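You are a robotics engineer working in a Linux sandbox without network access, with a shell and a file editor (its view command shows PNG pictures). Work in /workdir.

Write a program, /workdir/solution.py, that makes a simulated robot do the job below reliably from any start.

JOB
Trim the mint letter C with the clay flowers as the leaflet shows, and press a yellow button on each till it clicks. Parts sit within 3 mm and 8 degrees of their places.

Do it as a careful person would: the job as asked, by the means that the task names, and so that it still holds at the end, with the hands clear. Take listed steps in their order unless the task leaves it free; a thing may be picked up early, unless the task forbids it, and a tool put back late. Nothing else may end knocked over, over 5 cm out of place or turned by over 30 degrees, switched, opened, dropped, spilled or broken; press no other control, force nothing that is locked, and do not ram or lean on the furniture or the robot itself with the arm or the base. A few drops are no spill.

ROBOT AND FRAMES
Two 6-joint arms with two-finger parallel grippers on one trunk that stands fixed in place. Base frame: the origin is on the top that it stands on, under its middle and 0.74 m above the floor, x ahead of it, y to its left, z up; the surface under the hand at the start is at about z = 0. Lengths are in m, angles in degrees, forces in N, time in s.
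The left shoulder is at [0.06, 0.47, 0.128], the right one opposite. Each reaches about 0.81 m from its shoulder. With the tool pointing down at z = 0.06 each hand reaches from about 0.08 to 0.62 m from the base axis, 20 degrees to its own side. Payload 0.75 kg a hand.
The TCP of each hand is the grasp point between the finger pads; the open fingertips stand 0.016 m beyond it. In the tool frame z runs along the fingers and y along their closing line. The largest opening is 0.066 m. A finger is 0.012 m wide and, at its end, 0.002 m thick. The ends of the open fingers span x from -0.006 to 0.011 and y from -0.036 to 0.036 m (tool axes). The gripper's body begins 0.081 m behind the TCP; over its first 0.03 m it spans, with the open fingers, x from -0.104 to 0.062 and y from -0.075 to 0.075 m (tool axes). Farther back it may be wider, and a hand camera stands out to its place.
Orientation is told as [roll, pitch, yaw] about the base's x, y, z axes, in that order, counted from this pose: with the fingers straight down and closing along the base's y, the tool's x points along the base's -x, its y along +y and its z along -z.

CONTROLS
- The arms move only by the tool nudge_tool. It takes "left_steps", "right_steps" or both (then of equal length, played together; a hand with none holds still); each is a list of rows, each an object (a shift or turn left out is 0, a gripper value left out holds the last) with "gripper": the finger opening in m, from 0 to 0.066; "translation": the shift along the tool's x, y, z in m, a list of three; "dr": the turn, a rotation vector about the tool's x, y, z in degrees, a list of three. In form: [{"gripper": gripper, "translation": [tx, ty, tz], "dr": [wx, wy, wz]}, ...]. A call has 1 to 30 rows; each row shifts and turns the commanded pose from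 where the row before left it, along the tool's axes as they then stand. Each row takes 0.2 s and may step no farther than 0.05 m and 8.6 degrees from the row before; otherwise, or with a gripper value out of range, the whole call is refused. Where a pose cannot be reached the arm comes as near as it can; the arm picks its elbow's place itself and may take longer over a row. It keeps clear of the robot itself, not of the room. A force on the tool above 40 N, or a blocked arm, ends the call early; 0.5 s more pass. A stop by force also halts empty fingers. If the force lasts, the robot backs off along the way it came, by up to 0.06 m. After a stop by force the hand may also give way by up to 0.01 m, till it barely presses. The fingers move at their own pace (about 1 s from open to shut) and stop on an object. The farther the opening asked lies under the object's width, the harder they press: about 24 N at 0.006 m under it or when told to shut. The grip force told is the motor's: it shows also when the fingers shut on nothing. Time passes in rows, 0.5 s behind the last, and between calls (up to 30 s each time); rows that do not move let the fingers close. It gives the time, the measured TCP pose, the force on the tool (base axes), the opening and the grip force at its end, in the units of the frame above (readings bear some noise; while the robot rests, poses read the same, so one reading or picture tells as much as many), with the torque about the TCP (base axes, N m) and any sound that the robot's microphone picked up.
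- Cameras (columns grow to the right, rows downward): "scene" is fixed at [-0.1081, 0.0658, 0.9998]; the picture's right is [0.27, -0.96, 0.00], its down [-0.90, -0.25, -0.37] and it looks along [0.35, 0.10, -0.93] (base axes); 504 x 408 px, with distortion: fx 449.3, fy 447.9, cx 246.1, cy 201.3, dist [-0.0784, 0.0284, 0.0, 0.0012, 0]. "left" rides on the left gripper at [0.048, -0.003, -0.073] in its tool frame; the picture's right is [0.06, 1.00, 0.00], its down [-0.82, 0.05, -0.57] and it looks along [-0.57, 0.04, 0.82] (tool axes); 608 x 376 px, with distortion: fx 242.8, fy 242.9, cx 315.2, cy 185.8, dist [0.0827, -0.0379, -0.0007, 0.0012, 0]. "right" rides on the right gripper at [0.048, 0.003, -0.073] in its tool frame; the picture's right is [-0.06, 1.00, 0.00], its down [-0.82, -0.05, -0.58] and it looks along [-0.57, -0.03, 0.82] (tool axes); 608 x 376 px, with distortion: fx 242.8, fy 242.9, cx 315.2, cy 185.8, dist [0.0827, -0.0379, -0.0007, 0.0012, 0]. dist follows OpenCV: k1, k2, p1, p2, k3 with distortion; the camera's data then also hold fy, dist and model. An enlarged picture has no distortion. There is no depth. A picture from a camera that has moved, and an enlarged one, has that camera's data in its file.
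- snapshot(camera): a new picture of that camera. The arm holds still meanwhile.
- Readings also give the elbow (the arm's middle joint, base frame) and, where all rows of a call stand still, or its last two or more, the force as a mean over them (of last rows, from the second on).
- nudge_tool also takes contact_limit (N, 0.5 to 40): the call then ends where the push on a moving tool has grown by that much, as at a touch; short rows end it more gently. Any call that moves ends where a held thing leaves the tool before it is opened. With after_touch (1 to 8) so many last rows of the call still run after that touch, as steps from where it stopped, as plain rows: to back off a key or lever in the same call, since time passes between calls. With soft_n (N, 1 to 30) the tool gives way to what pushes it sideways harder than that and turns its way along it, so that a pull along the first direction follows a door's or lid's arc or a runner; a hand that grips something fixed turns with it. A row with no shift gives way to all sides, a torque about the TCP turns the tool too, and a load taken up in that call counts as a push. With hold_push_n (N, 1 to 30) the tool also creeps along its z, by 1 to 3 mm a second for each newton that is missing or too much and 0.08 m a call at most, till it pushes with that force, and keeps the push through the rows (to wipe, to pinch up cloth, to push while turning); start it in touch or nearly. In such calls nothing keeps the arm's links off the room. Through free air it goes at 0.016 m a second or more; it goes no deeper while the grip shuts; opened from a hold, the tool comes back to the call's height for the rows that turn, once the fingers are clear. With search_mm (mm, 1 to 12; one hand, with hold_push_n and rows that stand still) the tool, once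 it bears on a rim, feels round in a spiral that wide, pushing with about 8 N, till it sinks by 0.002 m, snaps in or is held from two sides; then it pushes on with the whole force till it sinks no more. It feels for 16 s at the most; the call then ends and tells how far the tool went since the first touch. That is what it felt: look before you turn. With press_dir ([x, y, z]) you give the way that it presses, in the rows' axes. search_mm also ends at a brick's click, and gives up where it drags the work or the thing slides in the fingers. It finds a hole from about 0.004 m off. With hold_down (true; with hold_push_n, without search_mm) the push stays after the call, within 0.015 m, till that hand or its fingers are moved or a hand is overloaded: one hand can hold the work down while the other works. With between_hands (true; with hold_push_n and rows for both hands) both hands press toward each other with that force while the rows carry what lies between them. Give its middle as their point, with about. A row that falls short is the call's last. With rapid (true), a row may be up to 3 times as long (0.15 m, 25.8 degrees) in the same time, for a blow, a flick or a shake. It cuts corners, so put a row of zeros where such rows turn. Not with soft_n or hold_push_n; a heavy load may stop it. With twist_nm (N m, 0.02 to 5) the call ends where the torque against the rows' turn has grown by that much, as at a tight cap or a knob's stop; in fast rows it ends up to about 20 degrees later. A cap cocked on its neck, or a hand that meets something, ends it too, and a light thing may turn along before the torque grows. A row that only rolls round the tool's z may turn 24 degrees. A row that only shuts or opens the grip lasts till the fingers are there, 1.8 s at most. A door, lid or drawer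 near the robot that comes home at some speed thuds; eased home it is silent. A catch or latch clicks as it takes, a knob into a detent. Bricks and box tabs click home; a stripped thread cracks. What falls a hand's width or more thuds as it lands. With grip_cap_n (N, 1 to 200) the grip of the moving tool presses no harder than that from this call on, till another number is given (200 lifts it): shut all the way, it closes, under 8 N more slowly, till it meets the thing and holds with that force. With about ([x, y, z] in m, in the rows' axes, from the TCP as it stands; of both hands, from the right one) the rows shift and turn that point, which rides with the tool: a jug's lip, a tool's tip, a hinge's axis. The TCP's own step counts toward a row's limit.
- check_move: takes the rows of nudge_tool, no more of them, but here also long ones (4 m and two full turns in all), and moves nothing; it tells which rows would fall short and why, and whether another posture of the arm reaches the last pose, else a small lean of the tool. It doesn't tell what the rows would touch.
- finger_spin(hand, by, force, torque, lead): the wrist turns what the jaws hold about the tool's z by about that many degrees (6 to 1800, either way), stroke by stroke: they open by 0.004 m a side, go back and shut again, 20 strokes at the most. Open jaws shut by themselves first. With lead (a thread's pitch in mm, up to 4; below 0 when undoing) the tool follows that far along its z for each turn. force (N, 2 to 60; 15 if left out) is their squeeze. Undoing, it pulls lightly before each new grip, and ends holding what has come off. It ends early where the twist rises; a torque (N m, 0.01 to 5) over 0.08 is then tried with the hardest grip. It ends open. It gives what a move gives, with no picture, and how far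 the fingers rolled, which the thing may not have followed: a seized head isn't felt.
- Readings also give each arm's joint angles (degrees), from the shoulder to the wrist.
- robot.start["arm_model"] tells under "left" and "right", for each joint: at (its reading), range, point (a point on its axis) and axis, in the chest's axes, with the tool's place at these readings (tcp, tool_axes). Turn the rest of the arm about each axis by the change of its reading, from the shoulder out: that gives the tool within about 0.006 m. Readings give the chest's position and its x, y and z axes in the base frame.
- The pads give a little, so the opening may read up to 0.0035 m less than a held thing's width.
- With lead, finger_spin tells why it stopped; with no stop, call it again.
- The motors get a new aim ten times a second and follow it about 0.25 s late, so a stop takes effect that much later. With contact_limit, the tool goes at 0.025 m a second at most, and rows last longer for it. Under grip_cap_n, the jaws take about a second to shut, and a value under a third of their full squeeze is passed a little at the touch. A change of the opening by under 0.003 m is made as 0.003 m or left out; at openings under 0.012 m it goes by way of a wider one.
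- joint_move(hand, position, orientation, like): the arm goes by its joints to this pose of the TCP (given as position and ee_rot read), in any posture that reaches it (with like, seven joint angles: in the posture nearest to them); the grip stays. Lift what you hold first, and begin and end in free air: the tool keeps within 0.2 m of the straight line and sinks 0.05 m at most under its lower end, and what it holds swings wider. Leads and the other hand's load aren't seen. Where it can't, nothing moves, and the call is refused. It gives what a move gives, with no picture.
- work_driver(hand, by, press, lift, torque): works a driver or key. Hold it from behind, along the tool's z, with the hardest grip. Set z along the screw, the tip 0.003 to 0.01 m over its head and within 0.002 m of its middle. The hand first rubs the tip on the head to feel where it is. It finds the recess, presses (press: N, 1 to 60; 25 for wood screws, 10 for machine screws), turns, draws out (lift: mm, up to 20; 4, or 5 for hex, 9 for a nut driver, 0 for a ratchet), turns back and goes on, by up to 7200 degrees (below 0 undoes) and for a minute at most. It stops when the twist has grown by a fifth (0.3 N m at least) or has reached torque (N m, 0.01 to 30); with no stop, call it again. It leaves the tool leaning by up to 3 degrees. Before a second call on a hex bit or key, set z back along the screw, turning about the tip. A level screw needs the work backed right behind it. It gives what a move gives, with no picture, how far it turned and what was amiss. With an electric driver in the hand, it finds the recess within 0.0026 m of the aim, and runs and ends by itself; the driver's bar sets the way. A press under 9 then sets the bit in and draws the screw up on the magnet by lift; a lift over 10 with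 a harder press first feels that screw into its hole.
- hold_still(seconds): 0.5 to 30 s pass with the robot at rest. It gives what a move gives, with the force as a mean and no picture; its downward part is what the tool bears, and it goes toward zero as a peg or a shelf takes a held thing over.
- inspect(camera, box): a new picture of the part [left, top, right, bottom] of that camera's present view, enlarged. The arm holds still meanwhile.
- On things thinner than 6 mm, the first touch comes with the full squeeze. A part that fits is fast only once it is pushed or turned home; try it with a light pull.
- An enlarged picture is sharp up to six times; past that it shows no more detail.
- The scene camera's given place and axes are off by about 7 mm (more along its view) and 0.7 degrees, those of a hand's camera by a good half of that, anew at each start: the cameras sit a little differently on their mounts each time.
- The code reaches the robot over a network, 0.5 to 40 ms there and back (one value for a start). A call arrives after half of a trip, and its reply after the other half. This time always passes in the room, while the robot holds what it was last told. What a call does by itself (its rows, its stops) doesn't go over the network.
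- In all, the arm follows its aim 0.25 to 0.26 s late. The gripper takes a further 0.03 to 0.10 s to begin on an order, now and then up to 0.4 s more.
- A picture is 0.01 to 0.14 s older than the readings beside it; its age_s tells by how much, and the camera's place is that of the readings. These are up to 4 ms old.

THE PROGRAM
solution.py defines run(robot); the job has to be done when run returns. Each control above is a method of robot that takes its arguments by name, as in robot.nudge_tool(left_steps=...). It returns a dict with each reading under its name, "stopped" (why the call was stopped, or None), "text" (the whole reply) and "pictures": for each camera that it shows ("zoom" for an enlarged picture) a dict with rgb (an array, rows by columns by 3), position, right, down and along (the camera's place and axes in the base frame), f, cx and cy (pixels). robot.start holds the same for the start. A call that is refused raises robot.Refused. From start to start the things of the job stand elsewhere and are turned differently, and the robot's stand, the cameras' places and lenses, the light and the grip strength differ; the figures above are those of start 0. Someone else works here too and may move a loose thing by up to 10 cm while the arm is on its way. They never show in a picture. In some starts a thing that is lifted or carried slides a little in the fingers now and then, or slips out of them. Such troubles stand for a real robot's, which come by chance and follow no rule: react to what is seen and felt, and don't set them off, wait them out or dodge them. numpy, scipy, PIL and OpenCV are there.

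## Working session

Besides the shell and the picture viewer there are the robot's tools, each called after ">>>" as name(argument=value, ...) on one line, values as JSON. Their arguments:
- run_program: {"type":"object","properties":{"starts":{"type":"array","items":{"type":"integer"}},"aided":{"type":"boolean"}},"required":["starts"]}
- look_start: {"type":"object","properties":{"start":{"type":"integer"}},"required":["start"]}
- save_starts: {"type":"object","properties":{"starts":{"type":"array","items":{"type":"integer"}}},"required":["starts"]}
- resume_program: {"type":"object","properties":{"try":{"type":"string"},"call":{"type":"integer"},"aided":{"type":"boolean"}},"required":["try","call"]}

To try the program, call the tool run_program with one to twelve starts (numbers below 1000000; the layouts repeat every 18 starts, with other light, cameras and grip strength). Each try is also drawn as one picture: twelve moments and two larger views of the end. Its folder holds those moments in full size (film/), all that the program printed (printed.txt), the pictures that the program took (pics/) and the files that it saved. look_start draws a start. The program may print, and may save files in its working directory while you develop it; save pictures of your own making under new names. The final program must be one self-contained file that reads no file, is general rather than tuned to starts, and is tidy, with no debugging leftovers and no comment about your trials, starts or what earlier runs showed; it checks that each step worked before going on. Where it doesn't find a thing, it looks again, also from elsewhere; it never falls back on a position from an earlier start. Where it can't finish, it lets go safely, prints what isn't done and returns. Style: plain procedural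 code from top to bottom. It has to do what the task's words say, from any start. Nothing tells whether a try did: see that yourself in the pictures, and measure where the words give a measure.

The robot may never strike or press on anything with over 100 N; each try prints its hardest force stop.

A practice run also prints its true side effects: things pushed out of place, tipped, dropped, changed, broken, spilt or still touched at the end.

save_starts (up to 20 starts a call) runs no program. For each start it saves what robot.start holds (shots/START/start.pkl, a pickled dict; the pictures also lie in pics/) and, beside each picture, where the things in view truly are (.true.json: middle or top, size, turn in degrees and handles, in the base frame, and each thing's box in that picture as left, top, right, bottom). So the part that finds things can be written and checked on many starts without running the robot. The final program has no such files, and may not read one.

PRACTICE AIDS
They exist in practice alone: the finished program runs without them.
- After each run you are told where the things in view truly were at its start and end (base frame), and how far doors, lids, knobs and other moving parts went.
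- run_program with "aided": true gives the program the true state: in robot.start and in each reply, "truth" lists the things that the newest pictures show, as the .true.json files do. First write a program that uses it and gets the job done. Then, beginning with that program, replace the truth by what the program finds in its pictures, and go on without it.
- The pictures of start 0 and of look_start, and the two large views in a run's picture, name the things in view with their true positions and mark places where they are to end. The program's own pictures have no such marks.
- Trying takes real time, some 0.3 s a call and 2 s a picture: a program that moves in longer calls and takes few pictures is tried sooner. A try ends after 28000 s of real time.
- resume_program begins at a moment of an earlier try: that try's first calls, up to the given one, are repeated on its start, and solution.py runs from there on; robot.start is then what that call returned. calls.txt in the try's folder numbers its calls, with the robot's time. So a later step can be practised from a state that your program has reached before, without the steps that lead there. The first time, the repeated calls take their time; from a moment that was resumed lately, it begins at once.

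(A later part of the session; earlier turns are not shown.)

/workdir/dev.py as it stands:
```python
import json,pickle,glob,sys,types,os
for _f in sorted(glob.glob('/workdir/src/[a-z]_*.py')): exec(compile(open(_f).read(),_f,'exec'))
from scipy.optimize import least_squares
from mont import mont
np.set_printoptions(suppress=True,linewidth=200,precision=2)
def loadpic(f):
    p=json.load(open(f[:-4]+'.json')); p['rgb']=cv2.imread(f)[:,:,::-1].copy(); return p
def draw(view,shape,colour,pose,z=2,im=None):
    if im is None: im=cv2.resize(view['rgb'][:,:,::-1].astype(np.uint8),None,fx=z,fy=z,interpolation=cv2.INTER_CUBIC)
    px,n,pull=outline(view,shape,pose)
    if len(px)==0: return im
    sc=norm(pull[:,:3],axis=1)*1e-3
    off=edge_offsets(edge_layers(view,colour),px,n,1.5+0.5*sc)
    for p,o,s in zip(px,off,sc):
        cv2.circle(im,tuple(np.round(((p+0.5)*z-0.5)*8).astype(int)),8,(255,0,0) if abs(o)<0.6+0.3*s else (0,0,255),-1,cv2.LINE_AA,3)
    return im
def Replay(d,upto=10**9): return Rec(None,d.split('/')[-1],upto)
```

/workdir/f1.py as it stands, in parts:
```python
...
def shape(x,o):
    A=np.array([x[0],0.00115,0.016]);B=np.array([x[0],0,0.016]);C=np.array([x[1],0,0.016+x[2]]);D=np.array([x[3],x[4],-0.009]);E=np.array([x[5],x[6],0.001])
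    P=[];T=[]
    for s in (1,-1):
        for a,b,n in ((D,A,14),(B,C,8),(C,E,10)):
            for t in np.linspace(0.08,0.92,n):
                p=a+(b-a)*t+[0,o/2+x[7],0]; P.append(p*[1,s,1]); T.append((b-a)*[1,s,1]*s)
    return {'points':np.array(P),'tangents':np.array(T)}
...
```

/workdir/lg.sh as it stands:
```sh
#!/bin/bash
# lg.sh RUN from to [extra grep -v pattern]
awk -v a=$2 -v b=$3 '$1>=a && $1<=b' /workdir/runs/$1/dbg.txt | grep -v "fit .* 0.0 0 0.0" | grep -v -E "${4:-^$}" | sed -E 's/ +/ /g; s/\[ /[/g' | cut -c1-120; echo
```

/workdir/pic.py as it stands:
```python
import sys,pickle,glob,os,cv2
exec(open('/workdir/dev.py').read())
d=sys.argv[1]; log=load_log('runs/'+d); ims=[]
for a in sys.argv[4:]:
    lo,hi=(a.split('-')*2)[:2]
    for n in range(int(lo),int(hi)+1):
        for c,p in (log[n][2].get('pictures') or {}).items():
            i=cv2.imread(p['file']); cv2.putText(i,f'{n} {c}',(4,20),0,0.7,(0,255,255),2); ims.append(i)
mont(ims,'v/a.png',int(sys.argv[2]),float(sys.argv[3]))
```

>>> run_program(starts=[36,37,38,39,40,41,42,43,44,45,46,47])

```text
start 36: the program ran to its end; ended at 733 s after 576 calls; force stops 0; side effects: none; picture: runs/024_start36/film.png
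truly, at the start (base frame, m): pegged cee letter middle [0.35, 0.059, 0.024], turned -90.0 degrees; large clay flower middle [0.285, -0.233, 0.005], turned 111.0 degrees; small clay flower middle [0.429, 0.267, 0.005], turned 32.0 degrees; large clay flower middle [0.182, 0.059, 0.005], turned -80.0 degrees; small clay flower middle [0.313, -0.133, 0.005], turned 3.0 degrees; large clay flower middle [0.079, -0.195, 0.005], turned -42.0 degrees; small clay flower middle [0.197, 0.373, 0.005], turned 74.0 degrees; flower button middle [0.294, -0.059, 0.007], turned 125.0 degrees; flower button middle [0.434, 0.391, 0.007], turned 96.0 degrees; flower button middle [0.486, 0.036, 0.007], turned -67.0 degrees; flower button middle [0.408, -0.086, 0.007], turned 137.0 degrees; flower button middle [0.511, -0.199, 0.007], turned -127.0 degrees; flower button middle [0.34, 0.161, 0.007], turned -3.0 degrees; leaflet middle [0.619, 0.056, 0.133], turned -92.0 degrees
truly, at the end (base frame, m): pegged cee letter middle [0.35, 0.056, 0.024], turned -89.0 degrees; large clay flower middle [0.405, 0.012, 0.036], turned 122.0 degrees; small clay flower middle [0.42, 0.063, 0.036], turned 2.0 degrees; large clay flower middle [0.378, 0.097, 0.036], turned 2.0 degrees; small clay flower middle [0.322, 0.097, 0.036], turned 32.0 degrees; large clay flower middle [0.282, 0.06, 0.036], turned 150.0 degrees; small clay flower middle [0.298, 0.01, 0.036], turned -92.0 degrees; flower button middle [0.281, 0.06, 0.047], turned 32.0 degrees; flower button middle [0.377, 0.097, 0.047], turned 130.0 degrees; flower button middle [0.42, 0.063, 0.047], turned -118.0 degrees; flower button middle [0.405, 0.012, 0.047], turned 125.0 degrees; flower button middle [0.298, 0.01, 0.047],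 turned -160.0 degrees; flower button middle [0.322, 0.096, 0.047], turned 19.0 degrees

start 37: the program ran to its end; ended at 712 s after 553 calls; force stops 0; side effects: none; picture: runs/024_start37/film.png
truly, at the start (base frame, m): pegged cee letter middle [0.24, -0.087, 0.024], turned -97.0 degrees; large clay flower middle [-0.029, -0.291, 0.005], turned -152.0 degrees; small clay flower middle [0.275, 0.137, 0.005], turned -168.0 degrees; large clay flower middle [0.132, 0.288, 0.005], turned -94.0 degrees; small clay flower middle [0.096, -0.205, 0.005], turned -68.0 degrees; large clay flower middle [0.106, 0.053, 0.005], turned -170.0 degrees; small clay flower middle [0.245, 0.243, 0.005], turned -132.0 degrees; flower button middle [0.209, 0.028, 0.007], turned -98.0 degrees; flower button middle [0.095, -0.128, 0.007], turned 84.0 degrees; flower button middle [0.2, 0.081, 0.007], turned -41.0 degrees; flower button middle [0.051, -0.074, 0.007], turned 60.0 degrees; flower button middle [0.058, -0.275, 0.007], turned 83.0 degrees; leaflet middle [0.506, -0.064, 0.133], turned -90.0 degrees
truly, at the end (base frame, m): pegged cee letter middle [0.237, -0.089, 0.024], turned -96.0 degrees; large clay flower middle [0.285, -0.139, 0.036], turned 25.0 degrees; small clay flower middle [0.306, -0.091, 0.036], turned -156.0 degrees; large clay flower middle [0.269, -0.051, 0.036], turned 54.0 degrees; small clay flower middle [0.214, -0.045, 0.036], turned -6.0 degrees; large clay flower middle [0.169, -0.075, 0.036], turned -126.0 degrees; small clay flower middle [0.179, -0.128, 0.036], turned -156.0 degrees; flower button middle [0.169, -0.076, 0.047], turned 145.0 degrees; flower button middle [0.269, -0.051, 0.047], turned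 68.0 degrees; flower button middle [0.179, -0.128, 0.047], turned -103.0 degrees; flower button middle [0.214, -0.045, 0.047], turned -3.0 degrees; flower button middle [0.306, -0.091, 0.047], turned -81.0 degrees; flower button middle [0.285, -0.139, 0.047], turned -65.0 degrees

start 38: the program ran to its end; ended at 746 s after 601 calls; force stops 0; side effects: none; picture: runs/024_start38/film.png
truly, at the start (base frame, m): pegged cee letter middle [0.264, -0.025, 0.024], turned -91.0 degrees; large clay flower middle [0.184, -0.303, 0.005], turned -112.0 degrees; small clay flower middle [0.223, 0.093, 0.005], turned -73.0 degrees; large clay flower middle [0.111, 0.048, 0.005], turned 39.0 degrees; small clay flower middle [0.416, -0.201, 0.005], turned -55.0 degrees; large clay flower middle [0.17, -0.214, 0.005], turned -8.0 degrees; small clay flower middle [0.079, -0.071, 0.005], turned -152.0 degrees; flower button middle [0.122, 0.25, 0.007], turned 162.0 degrees; flower button middle [0.276, 0.208, 0.007], turned 61.0 degrees; flower button middle [0.17, 0.152, 0.007], turned -110.0 degrees; flower button middle [0.108, -0.019, 0.007], turned -50.0 degrees; flower button middle [0.102, -0.274, 0.007], turned 154.0 degrees; flower button middle [0.111, -0.19, 0.007], turned -39.0 degrees; leaflet middle [0.559, 0.024, 0.133], turned -89.0 degrees
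truly, at the end (base frame, m): pegged cee letter middle [0.263, -0.028, 0.024], turned -90.0 degrees; large clay flower middle [0.317, -0.073, 0.036], turned 151.0 degrees; small clay flower middle [0.332, -0.023, 0.036], turned -59.0 degrees; large clay flower middle [0.29, 0.012, 0.036], turned 60.0 degrees; small clay flower middle [0.235, 0.012, 0.036], turned 31.0 degrees; large clay flower middle [0.194, -0.023, 0.036], turned 29.0 degrees; small clay flower middle [0.21, -0.073, 0.036], turned 119.0 degrees; flower button middle [0.235, 0.012, 0.047], turned 7.0 degrees; flower button middle [0.29, 0.013, 0.047], turned 178.0 degrees; flower button middle [0.193, -0.023, 0.047], turned 130.0 degrees; flower button middle [0.332, -0.023, 0.047], turned -169.0 degrees; flower button middle [0.316, -0.073, 0.047], turned 30.0 degrees; flower button middle [0.209, -0.073, 0.047], turned 98.0 degrees

start 39: the program ran to its end; ended at 727 s after 578 calls; force stops 0; side effects: none; picture: runs/024_start39/film.png
truly, at the start (base frame, m): pegged cee letter middle [0.311, -0.026, 0.024], turned -91.0 degrees; large clay flower middle [0.471, -0.159, 0.005], turned -23.0 degrees; small clay flower middle [0.121, -0.002, 0.005], turned 21.0 degrees; large clay flower middle [0.195, 0.101, 0.005], turned -4.0 degrees; small clay flower middle [0.437, -0.259, 0.005], turned -59.0 degrees; large clay flower middle [0.194, -0.304, 0.005], turned -134.0 degrees; small clay flower middle [0.347, 0.252, 0.005], turned -17.0 degrees; flower button middle [0.28, 0.083, 0.007], turned -96.0 degrees; flower button middle [0.402, 0.191, 0.007], turned -177.0 degrees; flower button middle [0.256, -0.139, 0.007], turned 71.0 degrees; flower button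 middle [0.203, -0.161, 0.007], turned -170.0 degrees; flower button middle [0.324, -0.305, 0.007], turned -98.0 degrees; flower button middle [0.291, -0.241, 0.007], turned -137.0 degrees; leaflet middle [0.613, 0.134, 0.133], turned -90.0 degrees
truly, at the end (base frame, m): pegged cee letter middle [0.311, -0.025, 0.024], turned -90.0 degrees; large clay flower middle [0.365, -0.07, 0.036], turned 0.0 degrees; small clay flower middle [0.381, -0.02, 0.036], turned -31.0 degrees; large clay flower middle [0.34, 0.016, 0.036], turned -150.0 degrees; small clay flower middle [0.284, 0.015, 0.036], turned 0.0 degrees; large clay flower middle [0.243, -0.02, 0.036], turned 0.0 degrees; small clay flower middle [0.258, -0.07, 0.036], turned -61.0 degrees; flower button middle [0.339, 0.016, 0.047], turned -71.0 degrees; flower button middle [0.284, 0.016, 0.047], turned 89.0 degrees; flower button middle [0.242, -0.02, 0.047], turned -29.0 degrees; flower button middle [0.258, -0.07, 0.047], turned -12.0 degrees; flower button middle [0.365, -0.07, 0.047], turned 159.0 degrees; flower button middle [0.381, -0.02, 0.047], turned -143.0 degrees

start 40: the program ran to its end; ended at 836 s after 689 calls; force stops 0; side effects: none; picture: runs/024_start40/film.png
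truly, at the start (base frame, m): pegged cee letter middle [0.316, -0.067, 0.024], turned -160.0 degrees; large clay flower middle [0.338, -0.352, 0.005], turned -86.0 degrees; small clay flower middle [0.376, 0.235, 0.005], turned 52.0 degrees; large clay flower middle [0.245, 0.203, 0.005], turned 122.0 degrees; small clay flower middle [0.309, -0.231, 0.005], turned -87.0 degrees; large clay flower middle [0.214, -0.339, 0.005], turned -111.0 degrees; small clay flower middle [0.175, 0.007, 0.005], turned -50.0 degrees; flower button middle [0.432, 0.247, 0.007], turned -20.0 degrees; flower button middle [0.146, 0.056, 0.007], turned -11.0 degrees; flower button middle [0.353, 0.089, 0.007], turned 41.0 degrees; flower button middle [0.217, 0.087, 0.007], turned 84.0 degrees; flower button middle [0.163, -0.213, 0.007], turned 77.0 degrees; flower button middle [0.29, -0.278, 0.007], turned -117.0 degrees; leaflet middle [0.583, -0.102, 0.133], turned -85.0 degrees
truly, at the end (base frame, m): pegged cee letter middle [0.314, -0.063, 0.024], turned -162.0 degrees; large clay flower middle [0.288, -0.127, 0.036], turned 169.0 degrees; small clay flower middle [0.341, -0.127, 0.036], turned -71.0 degrees; large clay flower middle [0.361, -0.076, 0.036], turned 48.0 degrees; small clay flower middle [0.344, -0.024, 0.036], turned -73.0 degrees; large clay flower middle [0.298, 0.005, 0.036], turned -162.0 degrees; small clay flower middle [0.255, -0.026, 0.036], turned -42.0 degrees; flower button middle [0.298, 0.005, 0.047], turned 31.0 degrees; flower button middle [0.362, -0.077, 0.047], turned -92.0 degrees; flower button middle [0.255, -0.026, 0.047], turned 91.0 degrees; flower button middle [0.344, -0.024, 0.047], turned 148.0 degrees; flower button middle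 [0.341, -0.127, 0.047], turned -69.0 degrees; flower button middle [0.288, -0.128, 0.047], turned 97.0 degrees
Mishap: the large purple flower was lost from sight
Mishap: the fingers could not be brought round the small purple flower
Mishap: the fingers could not be brought round the small pink flower

start 41: the program ran to its end; ended at 723 s after 588 calls; force stops 0; side effects: none; picture: runs/024_start41/film.png
truly, at the start (base frame, m): pegged cee letter middle [0.249, -0.045, 0.024], turned -80.0 degrees; large clay flower middle [0.316, -0.39, 0.005], turned 72.0 degrees; small clay flower middle [0.084, -0.173, 0.005], turned 50.0 degrees; large clay flower middle [0.318, 0.142, 0.005], turned 71.0 degrees; small clay flower middle [0.192, -0.275, 0.005], turned 0.0 degrees; large clay flower middle [0.424, -0.411, 0.005], turned 3.0 degrees; small clay flower middle [0.196, 0.104, 0.005], turned -40.0 degrees; flower button middle [0.252, 0.092, 0.007], turned -35.0 degrees; flower button middle [0.41, 0.11, 0.007], turned -7.0 degrees; flower button middle [0.327, 0.211, 0.007], turned 63.0 degrees; flower button middle [0.187, -0.208, 0.007], turned 56.0 degrees; flower button middle [0.391, -0.093, 0.007], turned 64.0 degrees; flower button middle [0.094, -0.308, 0.007], turned -41.0 degrees; leaflet middle [0.588, 0.021, 0.133], turned -86.0 degrees
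truly, at the end (base frame, m): pegged cee letter middle [0.249, -0.045, 0.024], turned -78.0 degrees; large clay flower middle [0.311, -0.077, 0.036], turned 11.0 degrees; small clay flower middle [0.316, -0.025, 0.036], turned -18.0 degrees; large clay flower middle [0.268, 0.001, 0.036], turned 101.0 degrees; small clay flower middle [0.214, -0.011, 0.036], turned 131.0 degrees; large clay flower middle [0.181, -0.053, 0.036], turned 159.0 degrees; small clay flower middle [0.207, -0.1, 0.036], turned -79.0 degrees; flower button middle [0.316, -0.025, 0.047], turned 34.0 degrees; flower button middle [0.214, -0.011, 0.047], turned -34.0 degrees; flower button middle [0.268, 0.001, 0.047], turned -147.0 degrees; flower button middle [0.311, -0.078, 0.047], turned -31.0 degrees; flower button middle [0.181, -0.054, 0.047], turned 69.0 degrees; flower button middle [0.206, -0.1, 0.047], turned 102.0 degrees
Mishap: the small white flower was lost from sight

start 42: the program ran to its end; ended at 709 s after 576 calls; force stops 0; side effects: none; picture: runs/024_start42/film.png
truly, at the start (base frame, m): pegged cee letter middle [0.364, -0.01, 0.024], turned -90.0 degrees; large clay flower middle [0.47, -0.359, 0.005], turned 106.0 degrees; small clay flower middle [0.216, -0.066, 0.005], turned -173.0 degrees; large clay flower middle [0.351, 0.129, 0.005], turned 170.0 degrees; small clay flower middle [0.284, -0.223, 0.005], turned 21.0 degrees; large clay flower middle [0.172, -0.305, 0.005], turned 1.0 degrees; small clay flower middle [0.456, 0.137, 0.005], turned -172.0 degrees; flower button middle [0.394, 0.238, 0.007], turned 177.0 degrees; flower button middle [0.163, 0.164, 0.007], turned 62.0 degrees; flower button middle [0.507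, 0.027, 0.007], turned 149.0 degrees; flower button middle [0.197, 0.064, 0.007], turned 85.0 degrees; flower button middle [0.415, -0.205, 0.007], turned 125.0 degrees; flower button middle [0.345, -0.176, 0.007], turned 11.0 degrees; leaflet middle [0.641, -0.066, 0.133], turned -88.0 degrees
truly, at the end (base frame, m): pegged cee letter middle [0.359, -0.007, 0.024], turned -91.0 degrees; large clay flower middle [0.413, -0.052, 0.036], turned 60.0 degrees; small clay flower middle [0.429, -0.002, 0.036], turned 179.0 degrees; large clay flower middle [0.388, 0.034, 0.036], turned -121.0 degrees; small clay flower middle [0.333, 0.034, 0.036], turned 59.0 degrees; large clay flower middle [0.291, 0.0, 0.036], turned 149.0 degrees; small clay flower middle [0.306, -0.051, 0.036], turned 150.0 degrees; flower button middle [0.332, 0.035, 0.047], turned 48.0 degrees; flower button middle [0.388, 0.034, 0.047], turned -136.0 degrees; flower button middle [0.429, -0.002, 0.047], turned 173.0 degrees; flower button middle [0.29, 0.0, 0.047], turned -177.0 degrees; flower button middle [0.412, -0.052, 0.047], turned 101.0 degrees; flower button middle [0.305, -0.051, 0.047], turned 158.0 degrees

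start 43: the program ran to its end; ended at 841 s after 670 calls; force stops 0; side effects: none; picture: runs/024_start43/film.png
truly, at the start (base frame, m): pegged cee letter middle [0.3, -0.041, 0.024], turned -90.0 degrees; large clay flower middle [0.27, -0.197, 0.005], turned -173.0 degrees; small clay flower middle [0.403, -0.202, 0.005], turned -114.0 degrees; large clay flower middle [0.389, 0.291, 0.005], turned -162.0 degrees; small clay flower middle [0.277, -0.341, 0.005], turned -129.0 degrees; large clay flower middle [0.118, -0.138, 0.005], turned 135.0 degrees; small clay flower middle [0.229, 0.082, 0.005], turned 43.0 degrees; flower button middle [0.459, -0.03, 0.007], turned -147.0 degrees; flower button middle [0.106, 0.19, 0.007], turned -120.0 degrees; flower button middle [0.257, 0.136, 0.007], turned 75.0 degrees; flower button middle [0.097, 0.043, 0.007], turned 40.0 degrees; flower button middle [0.302, -0.43, 0.007], turned -31.0 degrees; flower button middle [0.323, -0.27, 0.007], turned -127.0 degrees; leaflet middle [0.589, -0.118, 0.133], turned -91.0 degrees
truly, at the end (base frame, m): pegged cee letter middle [0.298, -0.041, 0.024], turned -89.0 degrees; large clay flower middle [0.352, -0.085, 0.036], turned 60.0 degrees; small clay flower middle [0.367, -0.035, 0.036], turned -89.0 degrees; large clay flower middle [0.325, 0.0, 0.036], turned -60.0 degrees; small clay flower middle [0.27, -0.001, 0.036], turned -59.0 degrees; large clay flower middle [0.229, -0.036, 0.036], turned -119.0 degrees; small clay flower middle [0.246, -0.087, 0.036], turned 151.0 degrees; flower button middle [0.352, -0.086, 0.047], turned -45.0 degrees; flower button middle [0.27, -0.001, 0.047], turned 78.0 degrees; flower button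 middle [0.325, 0.0, 0.047], turned 166.0 degrees; flower button middle [0.229, -0.037, 0.047], turned 148.0 degrees; flower button middle [0.245, -0.087, 0.047], turned 169.0 degrees; flower button middle [0.367, -0.035, 0.047], turned -132.0 degrees
Mishap: the letter is not where it was seen
Mishap: the fingers could not be brought round the yellow button

start 44: the program ran to its end; ended at 850 s after 689 calls; force stops 0; side effects: none; picture: runs/024_start44/film.png
truly, at the start (base frame, m): pegged cee letter middle [0.341, -0.069, 0.024], turned -102.0 degrees; large clay flower middle [0.435, -0.25, 0.005], turned 53.0 degrees; small clay flower middle [0.276, 0.151, 0.005], turned 27.0 degrees; large clay flower middle [0.346, 0.298, 0.005], turned -46.0 degrees; small clay flower middle [0.173, -0.162, 0.005], turned -27.0 degrees; large clay flower middle [0.112, -0.052, 0.005], turned -38.0 degrees; small clay flower middle [0.469, 0.147, 0.005], turned -163.0 degrees; flower button middle [0.15, 0.14, 0.007], turned 4.0 degrees; flower button middle [0.347, 0.049, 0.007], turned -112.0 degrees; flower button middle [0.427, 0.221, 0.007], turned -31.0 degrees; flower button middle [0.392, 0.148, 0.007], turned 65.0 degrees; flower button middle [0.089, -0.231, 0.007], turned -165.0 degrees; flower button middle [0.316, -0.228, 0.007], turned 66.0 degrees; leaflet middle [0.63, 0.061, 0.133], turned -84.0 degrees
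truly, at the end (base frame, m): pegged cee letter middle [0.337, -0.07, 0.024], turned -105.0 degrees; large clay flower middle [0.378, -0.126, 0.036], turned -44.0 degrees; small clay flower middle [0.405, -0.082, 0.036], turned 106.0 degrees; large clay flower middle [0.374, -0.038, 0.036], turned -13.0 degrees; small clay flower middle [0.321, -0.024, 0.036], turned -14.0 degrees; large clay flower middle [0.272, -0.047, 0.036], turned 165.0 degrees; small clay flower middle [0.274, -0.1, 0.036], turned 106.0 degrees; flower button middle [0.271, -0.047, 0.047], turned -154.0 degrees; flower button middle [0.406, -0.082, 0.047], turned 177.0 degrees; flower button middle [0.32, -0.023, 0.047], turned -167.0 degrees; flower button middle [0.374, -0.037, 0.047], turned -37.0 degrees; flower button middle [0.378, -0.127, 0.047], turned 46.0 degrees; flower button middle [0.274, -0.1, 0.047], turned -136.0 degrees

start 45: the program ran to its end; ended at 928 s after 747 calls; force stops 0; side effects: none; picture: runs/024_start45/film.png
truly, at the start (base frame, m): pegged cee letter middle [0.285, -0.106, 0.024], turned -75.0 degrees; large clay flower middle [0.286, -0.329, 0.005], turned 70.0 degrees; small clay flower middle [0.372, 0.126, 0.005], turned -124.0 degrees; large clay flower middle [0.098, 0.131, 0.005], turned 142.0 degrees; small clay flower middle [0.087, -0.104, 0.005], turned 178.0 degrees; large clay flower middle [0.079, -0.217, 0.005], turned 104.0 degrees; small clay flower middle [0.11, 0.309, 0.005], turned 101.0 degrees; flower button middle [0.21, 0.021, 0.007], turned -90.0 degrees; flower button middle [0.202, 0.156, 0.007], turned -134.0 degrees; flower button middle [0.165, -0.236, 0.007], turned 97.0 degrees; flower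 button middle [-0.032, -0.214, 0.007], turned 111.0 degrees; flower button middle [0.12, -0.352, 0.007], turned -4.0 degrees; flower button middle [0.381, 0.017, 0.007], turned 50.0 degrees; leaflet middle [0.534, 0.004, 0.133], turned -93.0 degrees
truly, at the end (base frame, m): pegged cee letter middle [0.281, -0.108, 0.024], turned -76.0 degrees; large clay flower middle [0.344, -0.138, 0.036], turned 43.0 degrees; small clay flower middle [0.347, -0.086, 0.036], turned 104.0 degrees; large clay flower middle [0.298, -0.062, 0.036], turned -106.0 degrees; small clay flower middle [0.245, -0.076, 0.036], turned 14.0 degrees; large clay flower middle [0.213, -0.12, 0.036], turned -166.0 degrees; small clay flower middle [0.241, -0.165, 0.036], turned -106.0 degrees; flower button middle [0.344, -0.139, 0.047], turned 177.0 degrees; flower button middle [0.298, -0.062, 0.047], turned 22.0 degrees; flower button middle [0.213, -0.12, 0.047], turned -127.0 degrees; flower button middle [0.347, -0.086, 0.047], turned -26.0 degrees; flower button middle [0.241, -0.165, 0.047], turned 134.0 degrees; flower button middle [0.244, -0.076, 0.047], turned 81.0 degrees
Mishap: the part did not go onto its peg
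Mishap: the small purple flower was lost from sight
Mishap: the fingers could not be brought round the yellow button

start 46: the program ran to its end; ended at 784 s after 606 calls; force stops 0; side effects: none; picture: runs/024_start46/film.png
truly, at the start (base frame, m): pegged cee letter middle [0.28, -0.009, 0.024], turned 120.0 degrees; large clay flower middle [0.283, -0.391, 0.005], turned 92.0 degrees; small clay flower middle [0.152, 0.173, 0.005], turned 41.0 degrees; large clay flower middle [0.373, 0.183, 0.005], turned 18.0 degrees; small clay flower middle [0.49, -0.263, 0.005], turned 126.0 degrees; large clay flower middle [0.137, -0.226, 0.005], turned -147.0 degrees; small clay flower middle [0.245, 0.199, 0.005], turned 105.0 degrees; flower button middle [0.228, 0.137, 0.007], turned 21.0 degrees; flower button middle [0.305, 0.167, 0.007], turned 119.0 degrees; flower button middle [0.073, 0.07, 0.007], turned 121.0 degrees; flower button middle [0.064, -0.276, 0.007], turned -46.0 degrees; flower button middle [0.074, -0.061, 0.007], turned -21.0 degrees; flower button middle [0.069, -0.215, 0.007], turned -165.0 degrees; leaflet middle [0.552, 0.022, 0.133], turned -93.0 degrees
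truly, at the end (base frame, m): pegged cee letter middle [0.278, -0.01, 0.024], turned 122.0 degrees; large clay flower middle [0.209, -0.001, 0.036], turned -148.0 degrees; small clay flower middle [0.221, -0.051, 0.036], turned 1.0 degrees; large clay flower middle [0.276, -0.06, 0.036], turned -28.0 degrees; small clay flower middle [0.323, -0.03, 0.036], turned 152.0 degrees; large clay flower middle [0.34, 0.021, 0.036], turned -119.0 degrees; small clay flower middle [0.299, 0.056, 0.036], turned -119.0 degrees; flower button middle [0.339, 0.022, 0.047], turned 79.0 degrees; flower button middle [0.299, 0.056, 0.047], turned -117.0 degrees; flower button middle [0.209, 0.0, 0.047], turned -145.0 degrees; flower button middle [0.276, -0.06, 0.047], turned 143.0 degrees; flower button middle [0.222, -0.052, 0.047], turned -113.0 degrees; flower button middle [0.323, -0.03, 0.047], turned 18.0 degrees
Mishap: the fingers could not be brought round the yellow button

start 47: the program ran to its end; ended at 786 s after 636 calls; force stops 0; side effects: none; picture: runs/024_start47/film.png
truly, at the start (base frame, m): pegged cee letter middle [0.365, -0.171, 0.024], turned 5.0 degrees; large clay flower middle [0.247, -0.349, 0.005], turned 87.0 degrees; small clay flower middle [0.322, 0.042, 0.005], turned -87.0 degrees; large clay flower middle [0.335, -0.025, 0.005], turned -88.0 degrees; small clay flower middle [0.331, -0.338, 0.005], turned 95.0 degrees; large clay flower middle [0.419, -0.422, 0.005], turned 22.0 degrees; small clay flower middle [0.321, 0.138, 0.005], turned 150.0 degrees; flower button middle [0.208, 0.059, 0.007], turned -68.0 degrees; flower button middle [0.25, -0.149, 0.007], turned 161.0 degrees; flower button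 middle [0.367, 0.268, 0.007], turned -179.0 degrees; flower button middle [0.217, -0.29, 0.007], turned 74.0 degrees; flower button middle [0.187, -0.076, 0.007], turned -8.0 degrees; flower button middle [0.402, -0.03, 0.007], turned -179.0 degrees; leaflet middle [0.571, -0.043, 0.133], turned -90.0 degrees
truly, at the end (base frame, m): pegged cee letter middle [0.36, -0.173, 0.024], turned 6.0 degrees; large clay flower middle [0.4, -0.115, 0.036], turned -174.0 degrees; small clay flower middle [0.349, -0.104, 0.036], turned -24.0 degrees; large clay flower middle [0.317, -0.149, 0.036], turned -25.0 degrees; small clay flower middle [0.323, -0.204, 0.036], turned -115.0 degrees; large clay flower middle [0.362, -0.241, 0.036], turned -84.0 degrees; small clay flower middle [0.41, -0.221, 0.036], turned 5.0 degrees; flower button middle [0.4, -0.115, 0.047], turned -87.0 degrees; flower button middle [0.41, -0.221, 0.047], turned 84.0 degrees; flower button middle [0.348, -0.104, 0.047], turned -104.0 degrees; flower button middle [0.361, -0.242, 0.047], turned -52.0 degrees; flower button middle [0.322, -0.204, 0.047], turned 114.0 degrees; flower button middle [0.317, -0.149, 0.047], turned 83.0 degrees
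Mishap: the small purple flower was lost from sight
Mishap: the fingers could not be brought round the small purple flower
```

```bash
cd /workdir && python3 summ.py $(cd runs; ls -d 024_*) | grep -E "==|<<|S\(|\.{7}|m{9}|F1[27]|F23|h|RIGHT" | grep -vE "^[0-9]+ p[0-9] [ls]wh [^<S]*\|\.{1,6}G( M[m]{0,7})? (s ?)*$" | cut -c1-220
```

```text
== 024_start36
280 p1 spi 416,266 l -16 |.......G Mmmm s s s s s s s
== 024_start37
502 p0 bye 52,-272 r 0 |..G Mmmmmmm F8 F12! s
== 024_start38
319 p3 bye 114,246 l 8 |.....G Mmmmmm F8! S(369 1.0 -0.36 -0.93 -1.46 | -0.91  1.33  2.72)
412 p4 bye 163,148 l 8 |..G Mmmm F8! S(453 1.0  0.36 -0.99 -1.73 |  -0.33   0.58 -13.8 )
544 p0 bye 98,-276 r 8 |..G Mmmmmmmmmm F8! s
== 024_start39
501 p5 bye 209,-164 r 0 |..G Mmmm F8 F12! s
== 024_start40
81 p2 lpu 244,200 l -32 | <<89 the large purple flower was lost from sight>>
197 p5 spu 174,2 r 8 |......... <<223 the fingers could not be brought round the small purple flower>>
334 p1 spi 170,-40 r 0 |......... <<362 the fingers could not be brought round the small pink flower>>
== 024_start41
224 p3 swh 182,-281 r -8 | <<234 the small white flower was lost from sight>>
336 p2 bye 326,205 l 16 |...G Mmmmm F8 F12! s
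456 p4 bye 388,-102 r 8 |......G Mmmm F8 F12! S(503 1.0  0.   -1.1  -1.35 | -0.33 -0.03 -2.7 )
503 p0 bye 184,-212 r 0 |....G Mmm F8! S(541 1.0  1.24 -0.06 -1.99 |  0.71 -1.77  3.03)
== 024_start42
252 p1 spi 213,-66 r -24 |.....G Mmmmmm s s S(315 0.97 -1.6  -0.88  0.02 |  1.33  1.05 -0.04) s s s s
== 024_start43
81 p2 lpu 391,283 l 24 |...G Mmm <<114 the letter is not where it was seen>> Mmmm s
150 p0 lwh 211,192 l 0 relay |
497 p1 bye 462,-38 r 16 |......... <<526 the fingers could not be brought round the yellow button>> s s s
622 p0 bye 460,-40 r 16 |...G Mmmm F8 F12! s
== 024_start44
174 p5 spu 471,138 l -32 |..G Mm M Mmmmh s
373 p3 bye 433,215 l 24 |...G Mmmmm F8! S(418 1.0 -0.63 -1.41 -1.62 | -0.24 -0.29  2.32)
531 p1 bye 349,40 l 16 relay |........G down
604 p5 bye 311,-235 r 0 |....G Mmmm F8 F12! s
== 024_start45
84 p2 lpu 93,126 l 24 |..G Mmmmm Mmmm Mm <<152 the part did not go onto its peg>> Mmm s
177 p0 lwh 282,-330 r 0 |...G Mmmm Mmm s
238 p5 spu 107,305 l 8 relay | <<246 the small purple flower was lost from sight>>
497 p3 bye 376,15 l 24 |...G Mm F8 F12! s
533 p1 bye 203,14 r -8 |......... <<561 the fingers could not be brought round the yellow button>> s s s s
== 024_start46
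118 p0 lwh 284,-391 r 8 |
441 p3 bye 73,-67 r 24 | RIGHT(15 [ 78 -63 3] right -24)......... <<469 the fingers could not be brought round the yellow button>> s s s
482 p3 bye 73,-217 r 16 |..G Mmmmm F8 F12! s
== 024_start47
167 p5 spu 312,134 l 16 relay | <<175 the small purple flower was lost from sight>>
202 p5 spu 250,-20 r 8 |......... <<231 the fingers could not be brought round the small purple flower>>
463 p2 bye 402,-28 r 16 |........G Mmmmmm F8! s
```

```bash
cd /workdir && ./lg.sh 024_start40 81 89 "short"; ./lg.sh 024_start41 224 234 short; ./lg.sh 024_start45 238 246 short; ./lg.sh 024_start47 167 175 short; python3 pic.py 024_start40 4 0.7 86-89; cp v/a.png v/b1.png;  python3 pic.py 024_start41 4 0.7 231-234; cp v/a.png v/b2.png; python3 pic.py 024_start45 4 0.7 243-246; cp v/a.png v/b3.png; python3 pic.py 024_start47 4 0.7 172-175; cp v/a.png v/b4.png; python3 -c "
import cv2,numpy as np
ims=[cv2.imread(f'v/b{i}.png') for i in (1,2,3,4)]; w=max(i.shape[1] for i in ims)
cv2.imwrite('v/a.png',np.vstack([np.pad(i,((0,0),(0,w-i.shape[1]),(0,0))) for i in ims]))"
```

```text
81 sits (4, 'large', 'pink') 0.96 92 [-0.31 -0.6 -0.43] [-0.55 0.76 -0.09]
81 PLAN (2, 'large', 'purple') [244. 200. 0.] left -32.0 None
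84 fit letter 0.92 61 21.8
84 fit large 0.74 53 0.7
85 study large [(np.float64(1.06), 0, 1, 1), (np.float64(0.98), 20, 1, 1), (np.float64(0.98), 20, 1, 1)]
85 round [('large', 'purple', [243.0, 203.0, 0.0], False)]
86 fit large 0.96 92 0.8
86 room 0.0731
89 MISHAP the large purple flower was lost from sight

224 sits (5, 'small', 'purple') 0.88 84 [0.41 0.15 -0.12] [-0.47 -2.35 -0.77]
224 PLAN (3, 'small', 'white') [182. -281. 0.] right -8.0 None
228 fit letter 0.89 91 14.7
228 fit large 0.77 74 4.0
228 fit large 0.77 74 3.4
228 fit large 0.55 53 2.5
228 fit small 0.72 69 2.1
229 study small [(np.float64(1.06), 0, 2, 1), (np.float64(0.99), 45, 2, 1), (np.float64(0.98), 20, 2, 1)]
230 round [('small', 'white', [188.0, -279.0, 0.0], False)]
231 fit small 1.0 96 2.9
231 room 0.0354
234 MISHAP the small white flower was lost from sight

238 sits (0, 'large', 'white') 0.96 92 [-0.46 0.31 -0.56] [0.48 -0.34 -1.37]
238 PLAN (5, 'small', 'purple') [107. 305. 0.] left 8.0 [0.29 0.03]
242 study small [(np.float64(1.08), 0, 1, -1), (np.float64(1.0), 20, 1, -1), (np.float64(1.0), 20, 1, -1)]
242 round [('small', 'purple', [104.0, 307.0, 0.0], False)]
243 fit small 1.0 96 0.2
243 room 0.066
246 MISHAP the small purple flower was lost from sight

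167 sits (0, 'large', 'white') 0.96 92 [-0.03 0.05 -0.3 ] [0.7 -0.5 0.11]
167 PLAN (5, 'small', 'purple') [312. 134. 0.] left 16.0 [0.25 -0.02]
170 fit letter 1.0 15 3.2
171 study small [(np.float64(1.08), 0, 1, -2), (np.float64(1.0), 20, 1, -2), (np.float64(1.0), 20, 1, -2)]
171 round [('small', 'purple', [320.0, 139.0, 0.0], False)]
172 fit small 1.0 96 2.0
172 room 0.0368
175 MISHAP the small purple flower was lost from sight
```

View /workdir/v/a.png

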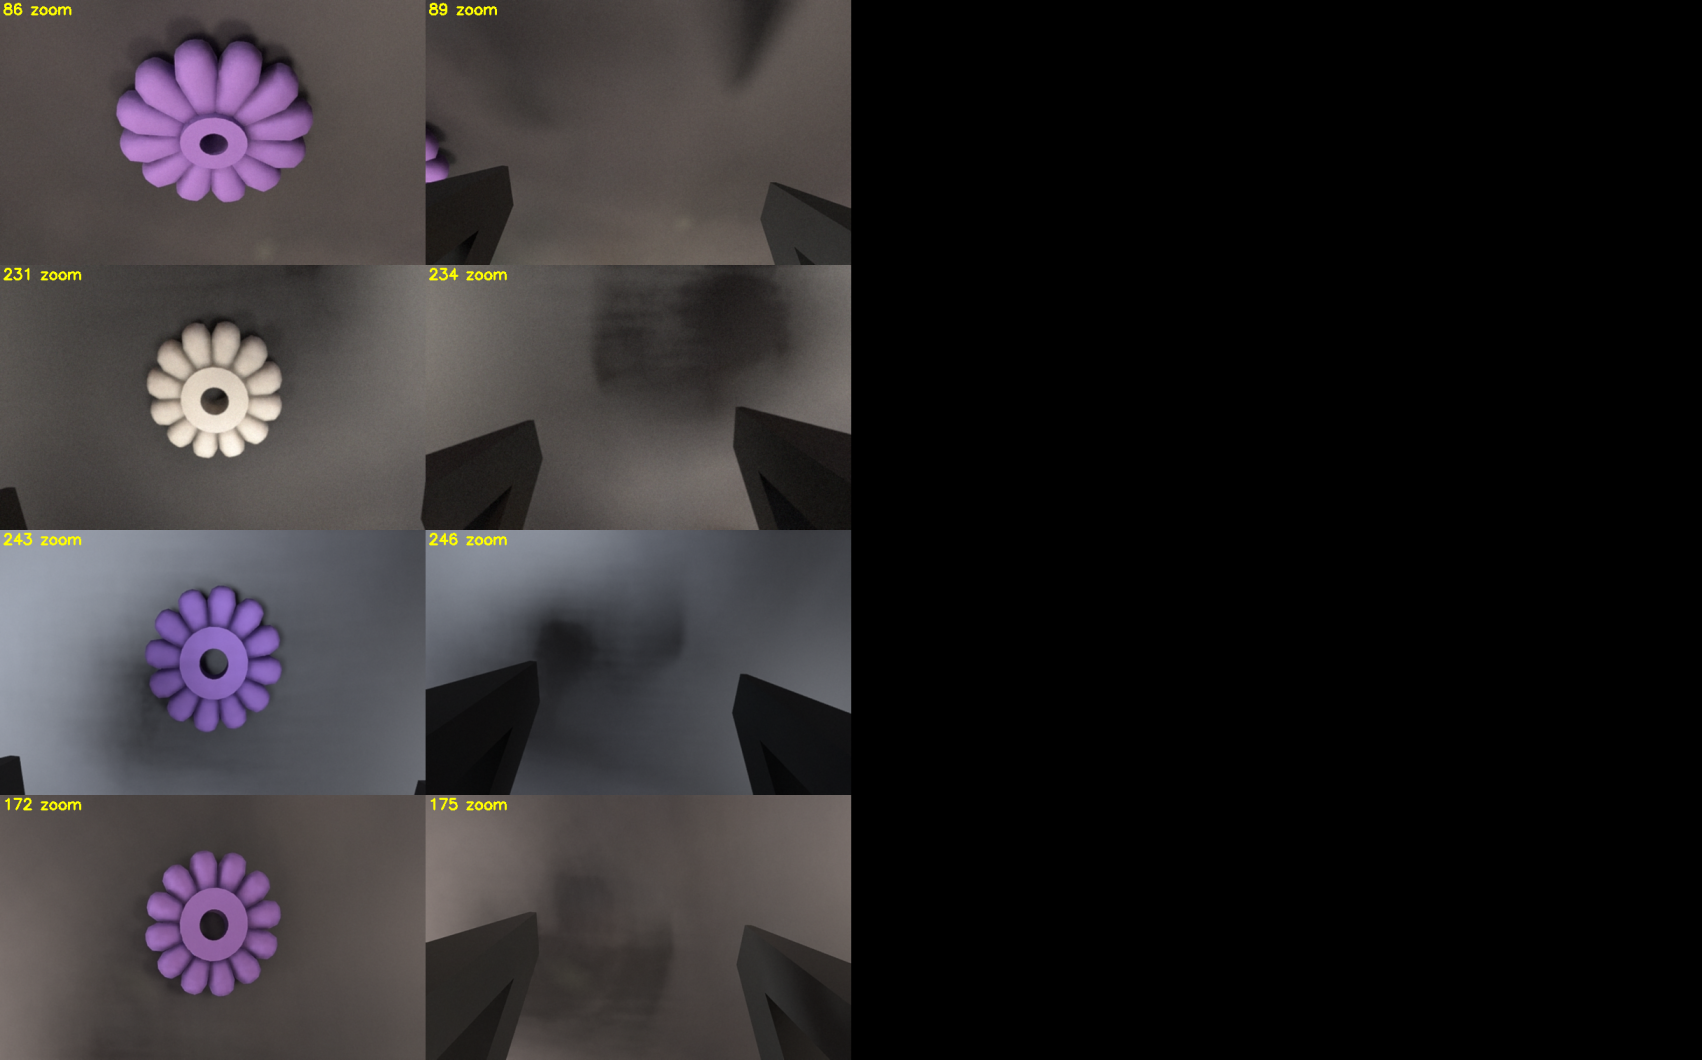

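```bash
cd /workdir && ./lg.sh 024_start40 203 223 "fit" ; ./lg.sh 024_start43 505 526 "fit"; ./lg.sh 024_start45 540 561 "fit|short" ; ./lg.sh 024_start47 210 231 "fit|short"
```

```text
203 short right 4 [0.01 0.21 -0.2 -0.01 0.25 -0.05] [-1. -5. -2.] 
205 short right 4 [-0.09 -0.24 0.1 -0.01 -0.04 -0.09] [1. 3. -1.] 
206 pick [174.38 7.07 0.14] [0.83 -0.18 -3.79] [0.17 -0.08 0.04]
206 steer [0.83 -0.18 -3.79] [-0.1 0.56 -0.2 ]
207 short right 2 [-0.09 0.22 -0.18 0.02 0.09 0.14] [-4. -9. -1.] 
208 pick [174.47 6.99 0.2 ] [0.86 0.03 -0.85] [0.37 -0.13 -0.1 ]
208 steer [0.86 0.03 -0.85] [-0.1 0.15 -0.09]
209 short right 2 [-0.08 -0.11 -0.01 0.02 0.27 0.02] [1. 5. 1.] 
210 pick [174.5 6.88 0.24] [0.4 -1. 1.57] [0.27 -0.08 -0.07]
210 steer [0.4 -1. 1.57] [-0.08 -0.33 0.27]
211 short right 2 [-0.06 -0.28 0.16 0.03 0.14 0.01] [2. 8. 0.] 
212 pick [174.53 7.13 0.19] [0.16 -0.78 2.07] [0.17 -0.03 -0.09]
212 steer [0.16 -0.78 2.07] [-0.04 -0.39 0.26]
213 short right 2 [-0.01 -0.31 0.08 -0.01 0.1 0.05] [-1. -1. -3.] 
214 pick [174.34 7.31 -0.08] [-0.09 -0.2 2.43] [0.12 -0.04 -0.04]
214 steer [-0.09 -0.2 2.43] [0. -0.38 0.18]
215 short right 2 [-0.01 -0.36 0.2 0.11 -0.09 0.03] [1. 1. -2.] 
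216 pick [174.3 7.45 -0.01] [-0.27 -0.04 2.17] [0.13 0.01 -0.11]
216 steer [-0.27 -0.04 2.17] [0. -0.33 0.14]
217 short right 2 [-0. -0.24 -0.09 0.06 0.33 -0.02] [1. 2. -1.] 
218 pick [174.22 7.71 0.03] [-0.53 0.1 2.48] [-0.07 0.12 -0.12]
218 steer [-0.53 0.1 2.48] [0.06 -0.37 0.14]
219 short right 2 [0.02 -0.19 -0.1 0.03 0.16 -0.05] [1. 3. -1.] 
220 pick [174.19 7.87 0.22] [-0.1 0.5 2.37] [-0.19 0.15 -0.08]
220 steer [-0.1 0.5 2.37] [0. -0.28 0. ]
221 short right 2 [-0.01 -0.26 0.02 -0.04 0.18 0.01] [2. 7. -2.] 
222 pick [174. 7.94 0.11] [-0.31 -0.47 1.95] [-0.45 0.17 -0.03]
222 steer [-0.31 -0.47 1.95] [0. -0.35 0.21]
223 short right 2 [-0.02 -0.29 0.09 0.07 -0.06 -0.05] [2. 5. -0.] 
223 MISHAP the fingers could not be brought round the small purple flower

505 short right 3 [-0.13 -0.05 0.14 -0.2 -0.16 -0.1 ] [-6. -7. -4.] 
506 short right 4 [-0.1 0. 0.05 0.23 -0.24 -0.18] [-3. -4. -2.] 
508 short right 4 [-0.04 -0.23 0.24 0.24 -0.12 -0.01] [2. 2. -1.] 
509 pick [462.19 -39.37 0.1 ] [-0.34 -0.33 -4.25] [0.23 0.1 -0.08]
509 steer [-0.34 -0.33 -4.25] [0. 0.47 -0.1 ]
510 short right 3 [-0. 0.06 0.26 0.01 -0.07 0.07] [7. 8. 0.] 
511 pick [462.24 -38.98 0.04] [-0.75 -0.51 -2.07] [0.35 0.03 -0.15]
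511 steer [-0.75 -0.51 -2.07] [0. 0.13 0.11]
512 short right 2 [0.01 0.24 -0.43 -0.22 0.11 0.07] [-3. -4. -0.] 
513 pick [462. -39.14 0.16] [0.95 0.77 0.88] [0.5 -0.35 -0.16]
513 steer [0.95 0.77 0.88] [0. 0.06 -0.26]
514 short right 2 [-0. -0.22 0.22 -0.29 -0.05 0.09] [6. 8. -2.] 
515 pick [461.98 -39.09 -0.05] [0.51 -1.07 1.36] [0.22 -0.44 -0.15]
515 steer [0.51 -1.07 1.36] [-0.1 -0.24 0.18]
516 short right 2 [-0.03 -0.19 0.18 -0.03 -0.03 0.09] [3. 3. -0.] 
517 pick [461.98 -39.11 -0.03] [-0.01 -0.64 1.44] [0.21 -0.44 -0.15]
517 steer [-0.01 -0.64 1.44] [-0.04 -0.25 0.19]
518 short right 2 [0.09 -0.24 0.05 -0.37 0.21 0.22] [2. 3. -2.] 
519 pick [462.29 -39.08 0.13] [0.28 -0.48 2.42] [-0.02 -0.64 -0.15]
519 steer [0.28 -0.48 2.42] [-0.05 -0.33 0.17]
520 short right 2 [-0.06 -0.21 -0.14 0.01 0.31 -0.13] [0. 1. -4.] 
521 pick [462.29 -39.07 0.01] [0.56 -0.42 2.6 ] [-0.16 -0.58 -0.08]
521 steer [0.56 -0.42 2.6 ] [-0.07 -0.32 0.12]
522 short right 2 [0.01 -0.3 0.09 -0.06 0.15 0.12] [6. 7. -0.] 
523 pick [462.33 -39.05 -0.01] [-0.11 -0.37 2.37] [-0.29 -0.52 -0.11]
523 steer [-0.11 -0.37 2.37] [0. -0.35 0.21]
524 short right 2 [-0.02 -0.3 0.18 0. -0.02 -0.02] [-6. -6. -2.] 
525 pick [462.25 -39.02 0.04] [-0.01 -0.36 2.14] [-0.29 -0.51 -0.12]
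525 steer [-0.01 -0.36 2.14] [0. -0.31 0.18]
526 short right 2 [0.02 -0.27 0.16 -0.01 -0.02 0.03] [3. 4. -1.] 
526 MISHAP the fingers could not be brought round the yellow button

544 pick [206.91 19.7 -0.03] [-0.87 -1.94 -7.28] [0.05 0.17 -0.01]
544 steer [-0.87 -1.94 -7.28] [0. 0.76 0.09]
546 pick [207.14 19.73 0.27] [0.19 1.87 1.34] [0.9 -0.15 -0.02]
546 steer [0.19 1.87 1.34] [0.04 0. -0.32]
548 pick [207.17 19.97 0.13] [-0.72 -2.61 -1.56] [-0.01 -0.01 -0.03]
548 steer [-0.72 -2.61 -1.56] [0. -0.12 0.5 ]
550 pick [206.94 19.83 0.12] [-0.04 -0.09 2.37] [0.31 0.02 -0.01]
550 steer [-0.04 -0.09 2.37] [0. -0.35 0.15]
552 pick [207.01 20.07 -0. ] [-0.48 0.41 2.74] [0.11 0.18 -0.09]
552 steer [-0.48 0.41 2.74] [0.06 -0.36 0.09]
554 pick [207.23 19.74 0.25] [-0.99 -1.07 2.68] [-0.3 0.51 -0.05]
554 steer [-0.99 -1.07 2.68] [0.07 -0.54 0.42]
556 pick [207.46 20.28 0.11] [-1.32 -0.68 2.41] [-0.71 0.74 0.08]
556 steer [-1.32 -0.68 2.41] [0.12 -0.47 0.35]
558 pick [207.52 20.17 0.06] [-1.54 -0.53 2.58] [-0.89 1.01 0.12]
558 steer [-1.54 -0.53 2.58] [0.15 -0.48 0.34]
560 pick [207.56 20.35 0.08] [-1.54 -0.96 2.41] [-1.03 1.07 0.22]
560 steer [-1.54 -0.96 2.41] [0.13 -0.51 0.41]
561 MISHAP the fingers could not be brought round the yellow button

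214 pick [250.51 -23.99 0.08] [-0.22 -0.18 -3.76] [0.05 0.13 -0.08]
214 steer [-0.22 -0.18 -3.76] [0. 0.53 -0.14]
216 pick [250.65 -23.89 0.06] [-0.28 -0.56 -1.75] [0.14 0.12 -0.09]
216 steer [-0.28 -0.56 -1.75] [0. 0.21 0. ]
218 pick [250.88 -23.67 0.1 ] [-0.37 0.05 1.55] [0.52 0.17 -0.13]
218 steer [-0.37 0.05 1.55] [0.04 -0.24 0.1 ]
220 pick [250.96 -23.55 -0.06] [0.03 -0.39 1.82] [0.35 0.41 -0.05]
220 steer [0.03 -0.39 1.82] [0. -0.31 0.17]
222 pick [251.22 -23.54 -0.05] [-0.3 -0.45 2.46] [0.2 0.56 -0.06]
222 steer [-0.3 -0.45 2.46] [0. -0.43 0.24]
224 pick [251.51 -23.44 0.04] [-0.05 -0.45 2.54] [0.08 0.6 -0.01]
224 steer [-0.05 -0.45 2.54] [0. -0.43 0.22]
226 pick [251.68 -23.34 0.01] [0.05 -0.06 2.58] [0.08 0.59 -0.02]
226 steer [0.05 -0.06 2.58] [0. -0.39 0.14]
228 pick [252.17 -23.22 0.05] [0.18 0.3 2.62] [0.07 0.66 -0.02]
228 steer [0.18 0.3 2.62] [0. -0.31 0. ]
230 pick [252.24 -22.58 0.25] [0.32 -0.21 2.22] [-0.14 0.77 0.02]
230 steer [0.32 -0.21 2.22] [-0.04 -0.34 0.13]
231 MISHAP the fingers could not be brought round the small purple flower
```

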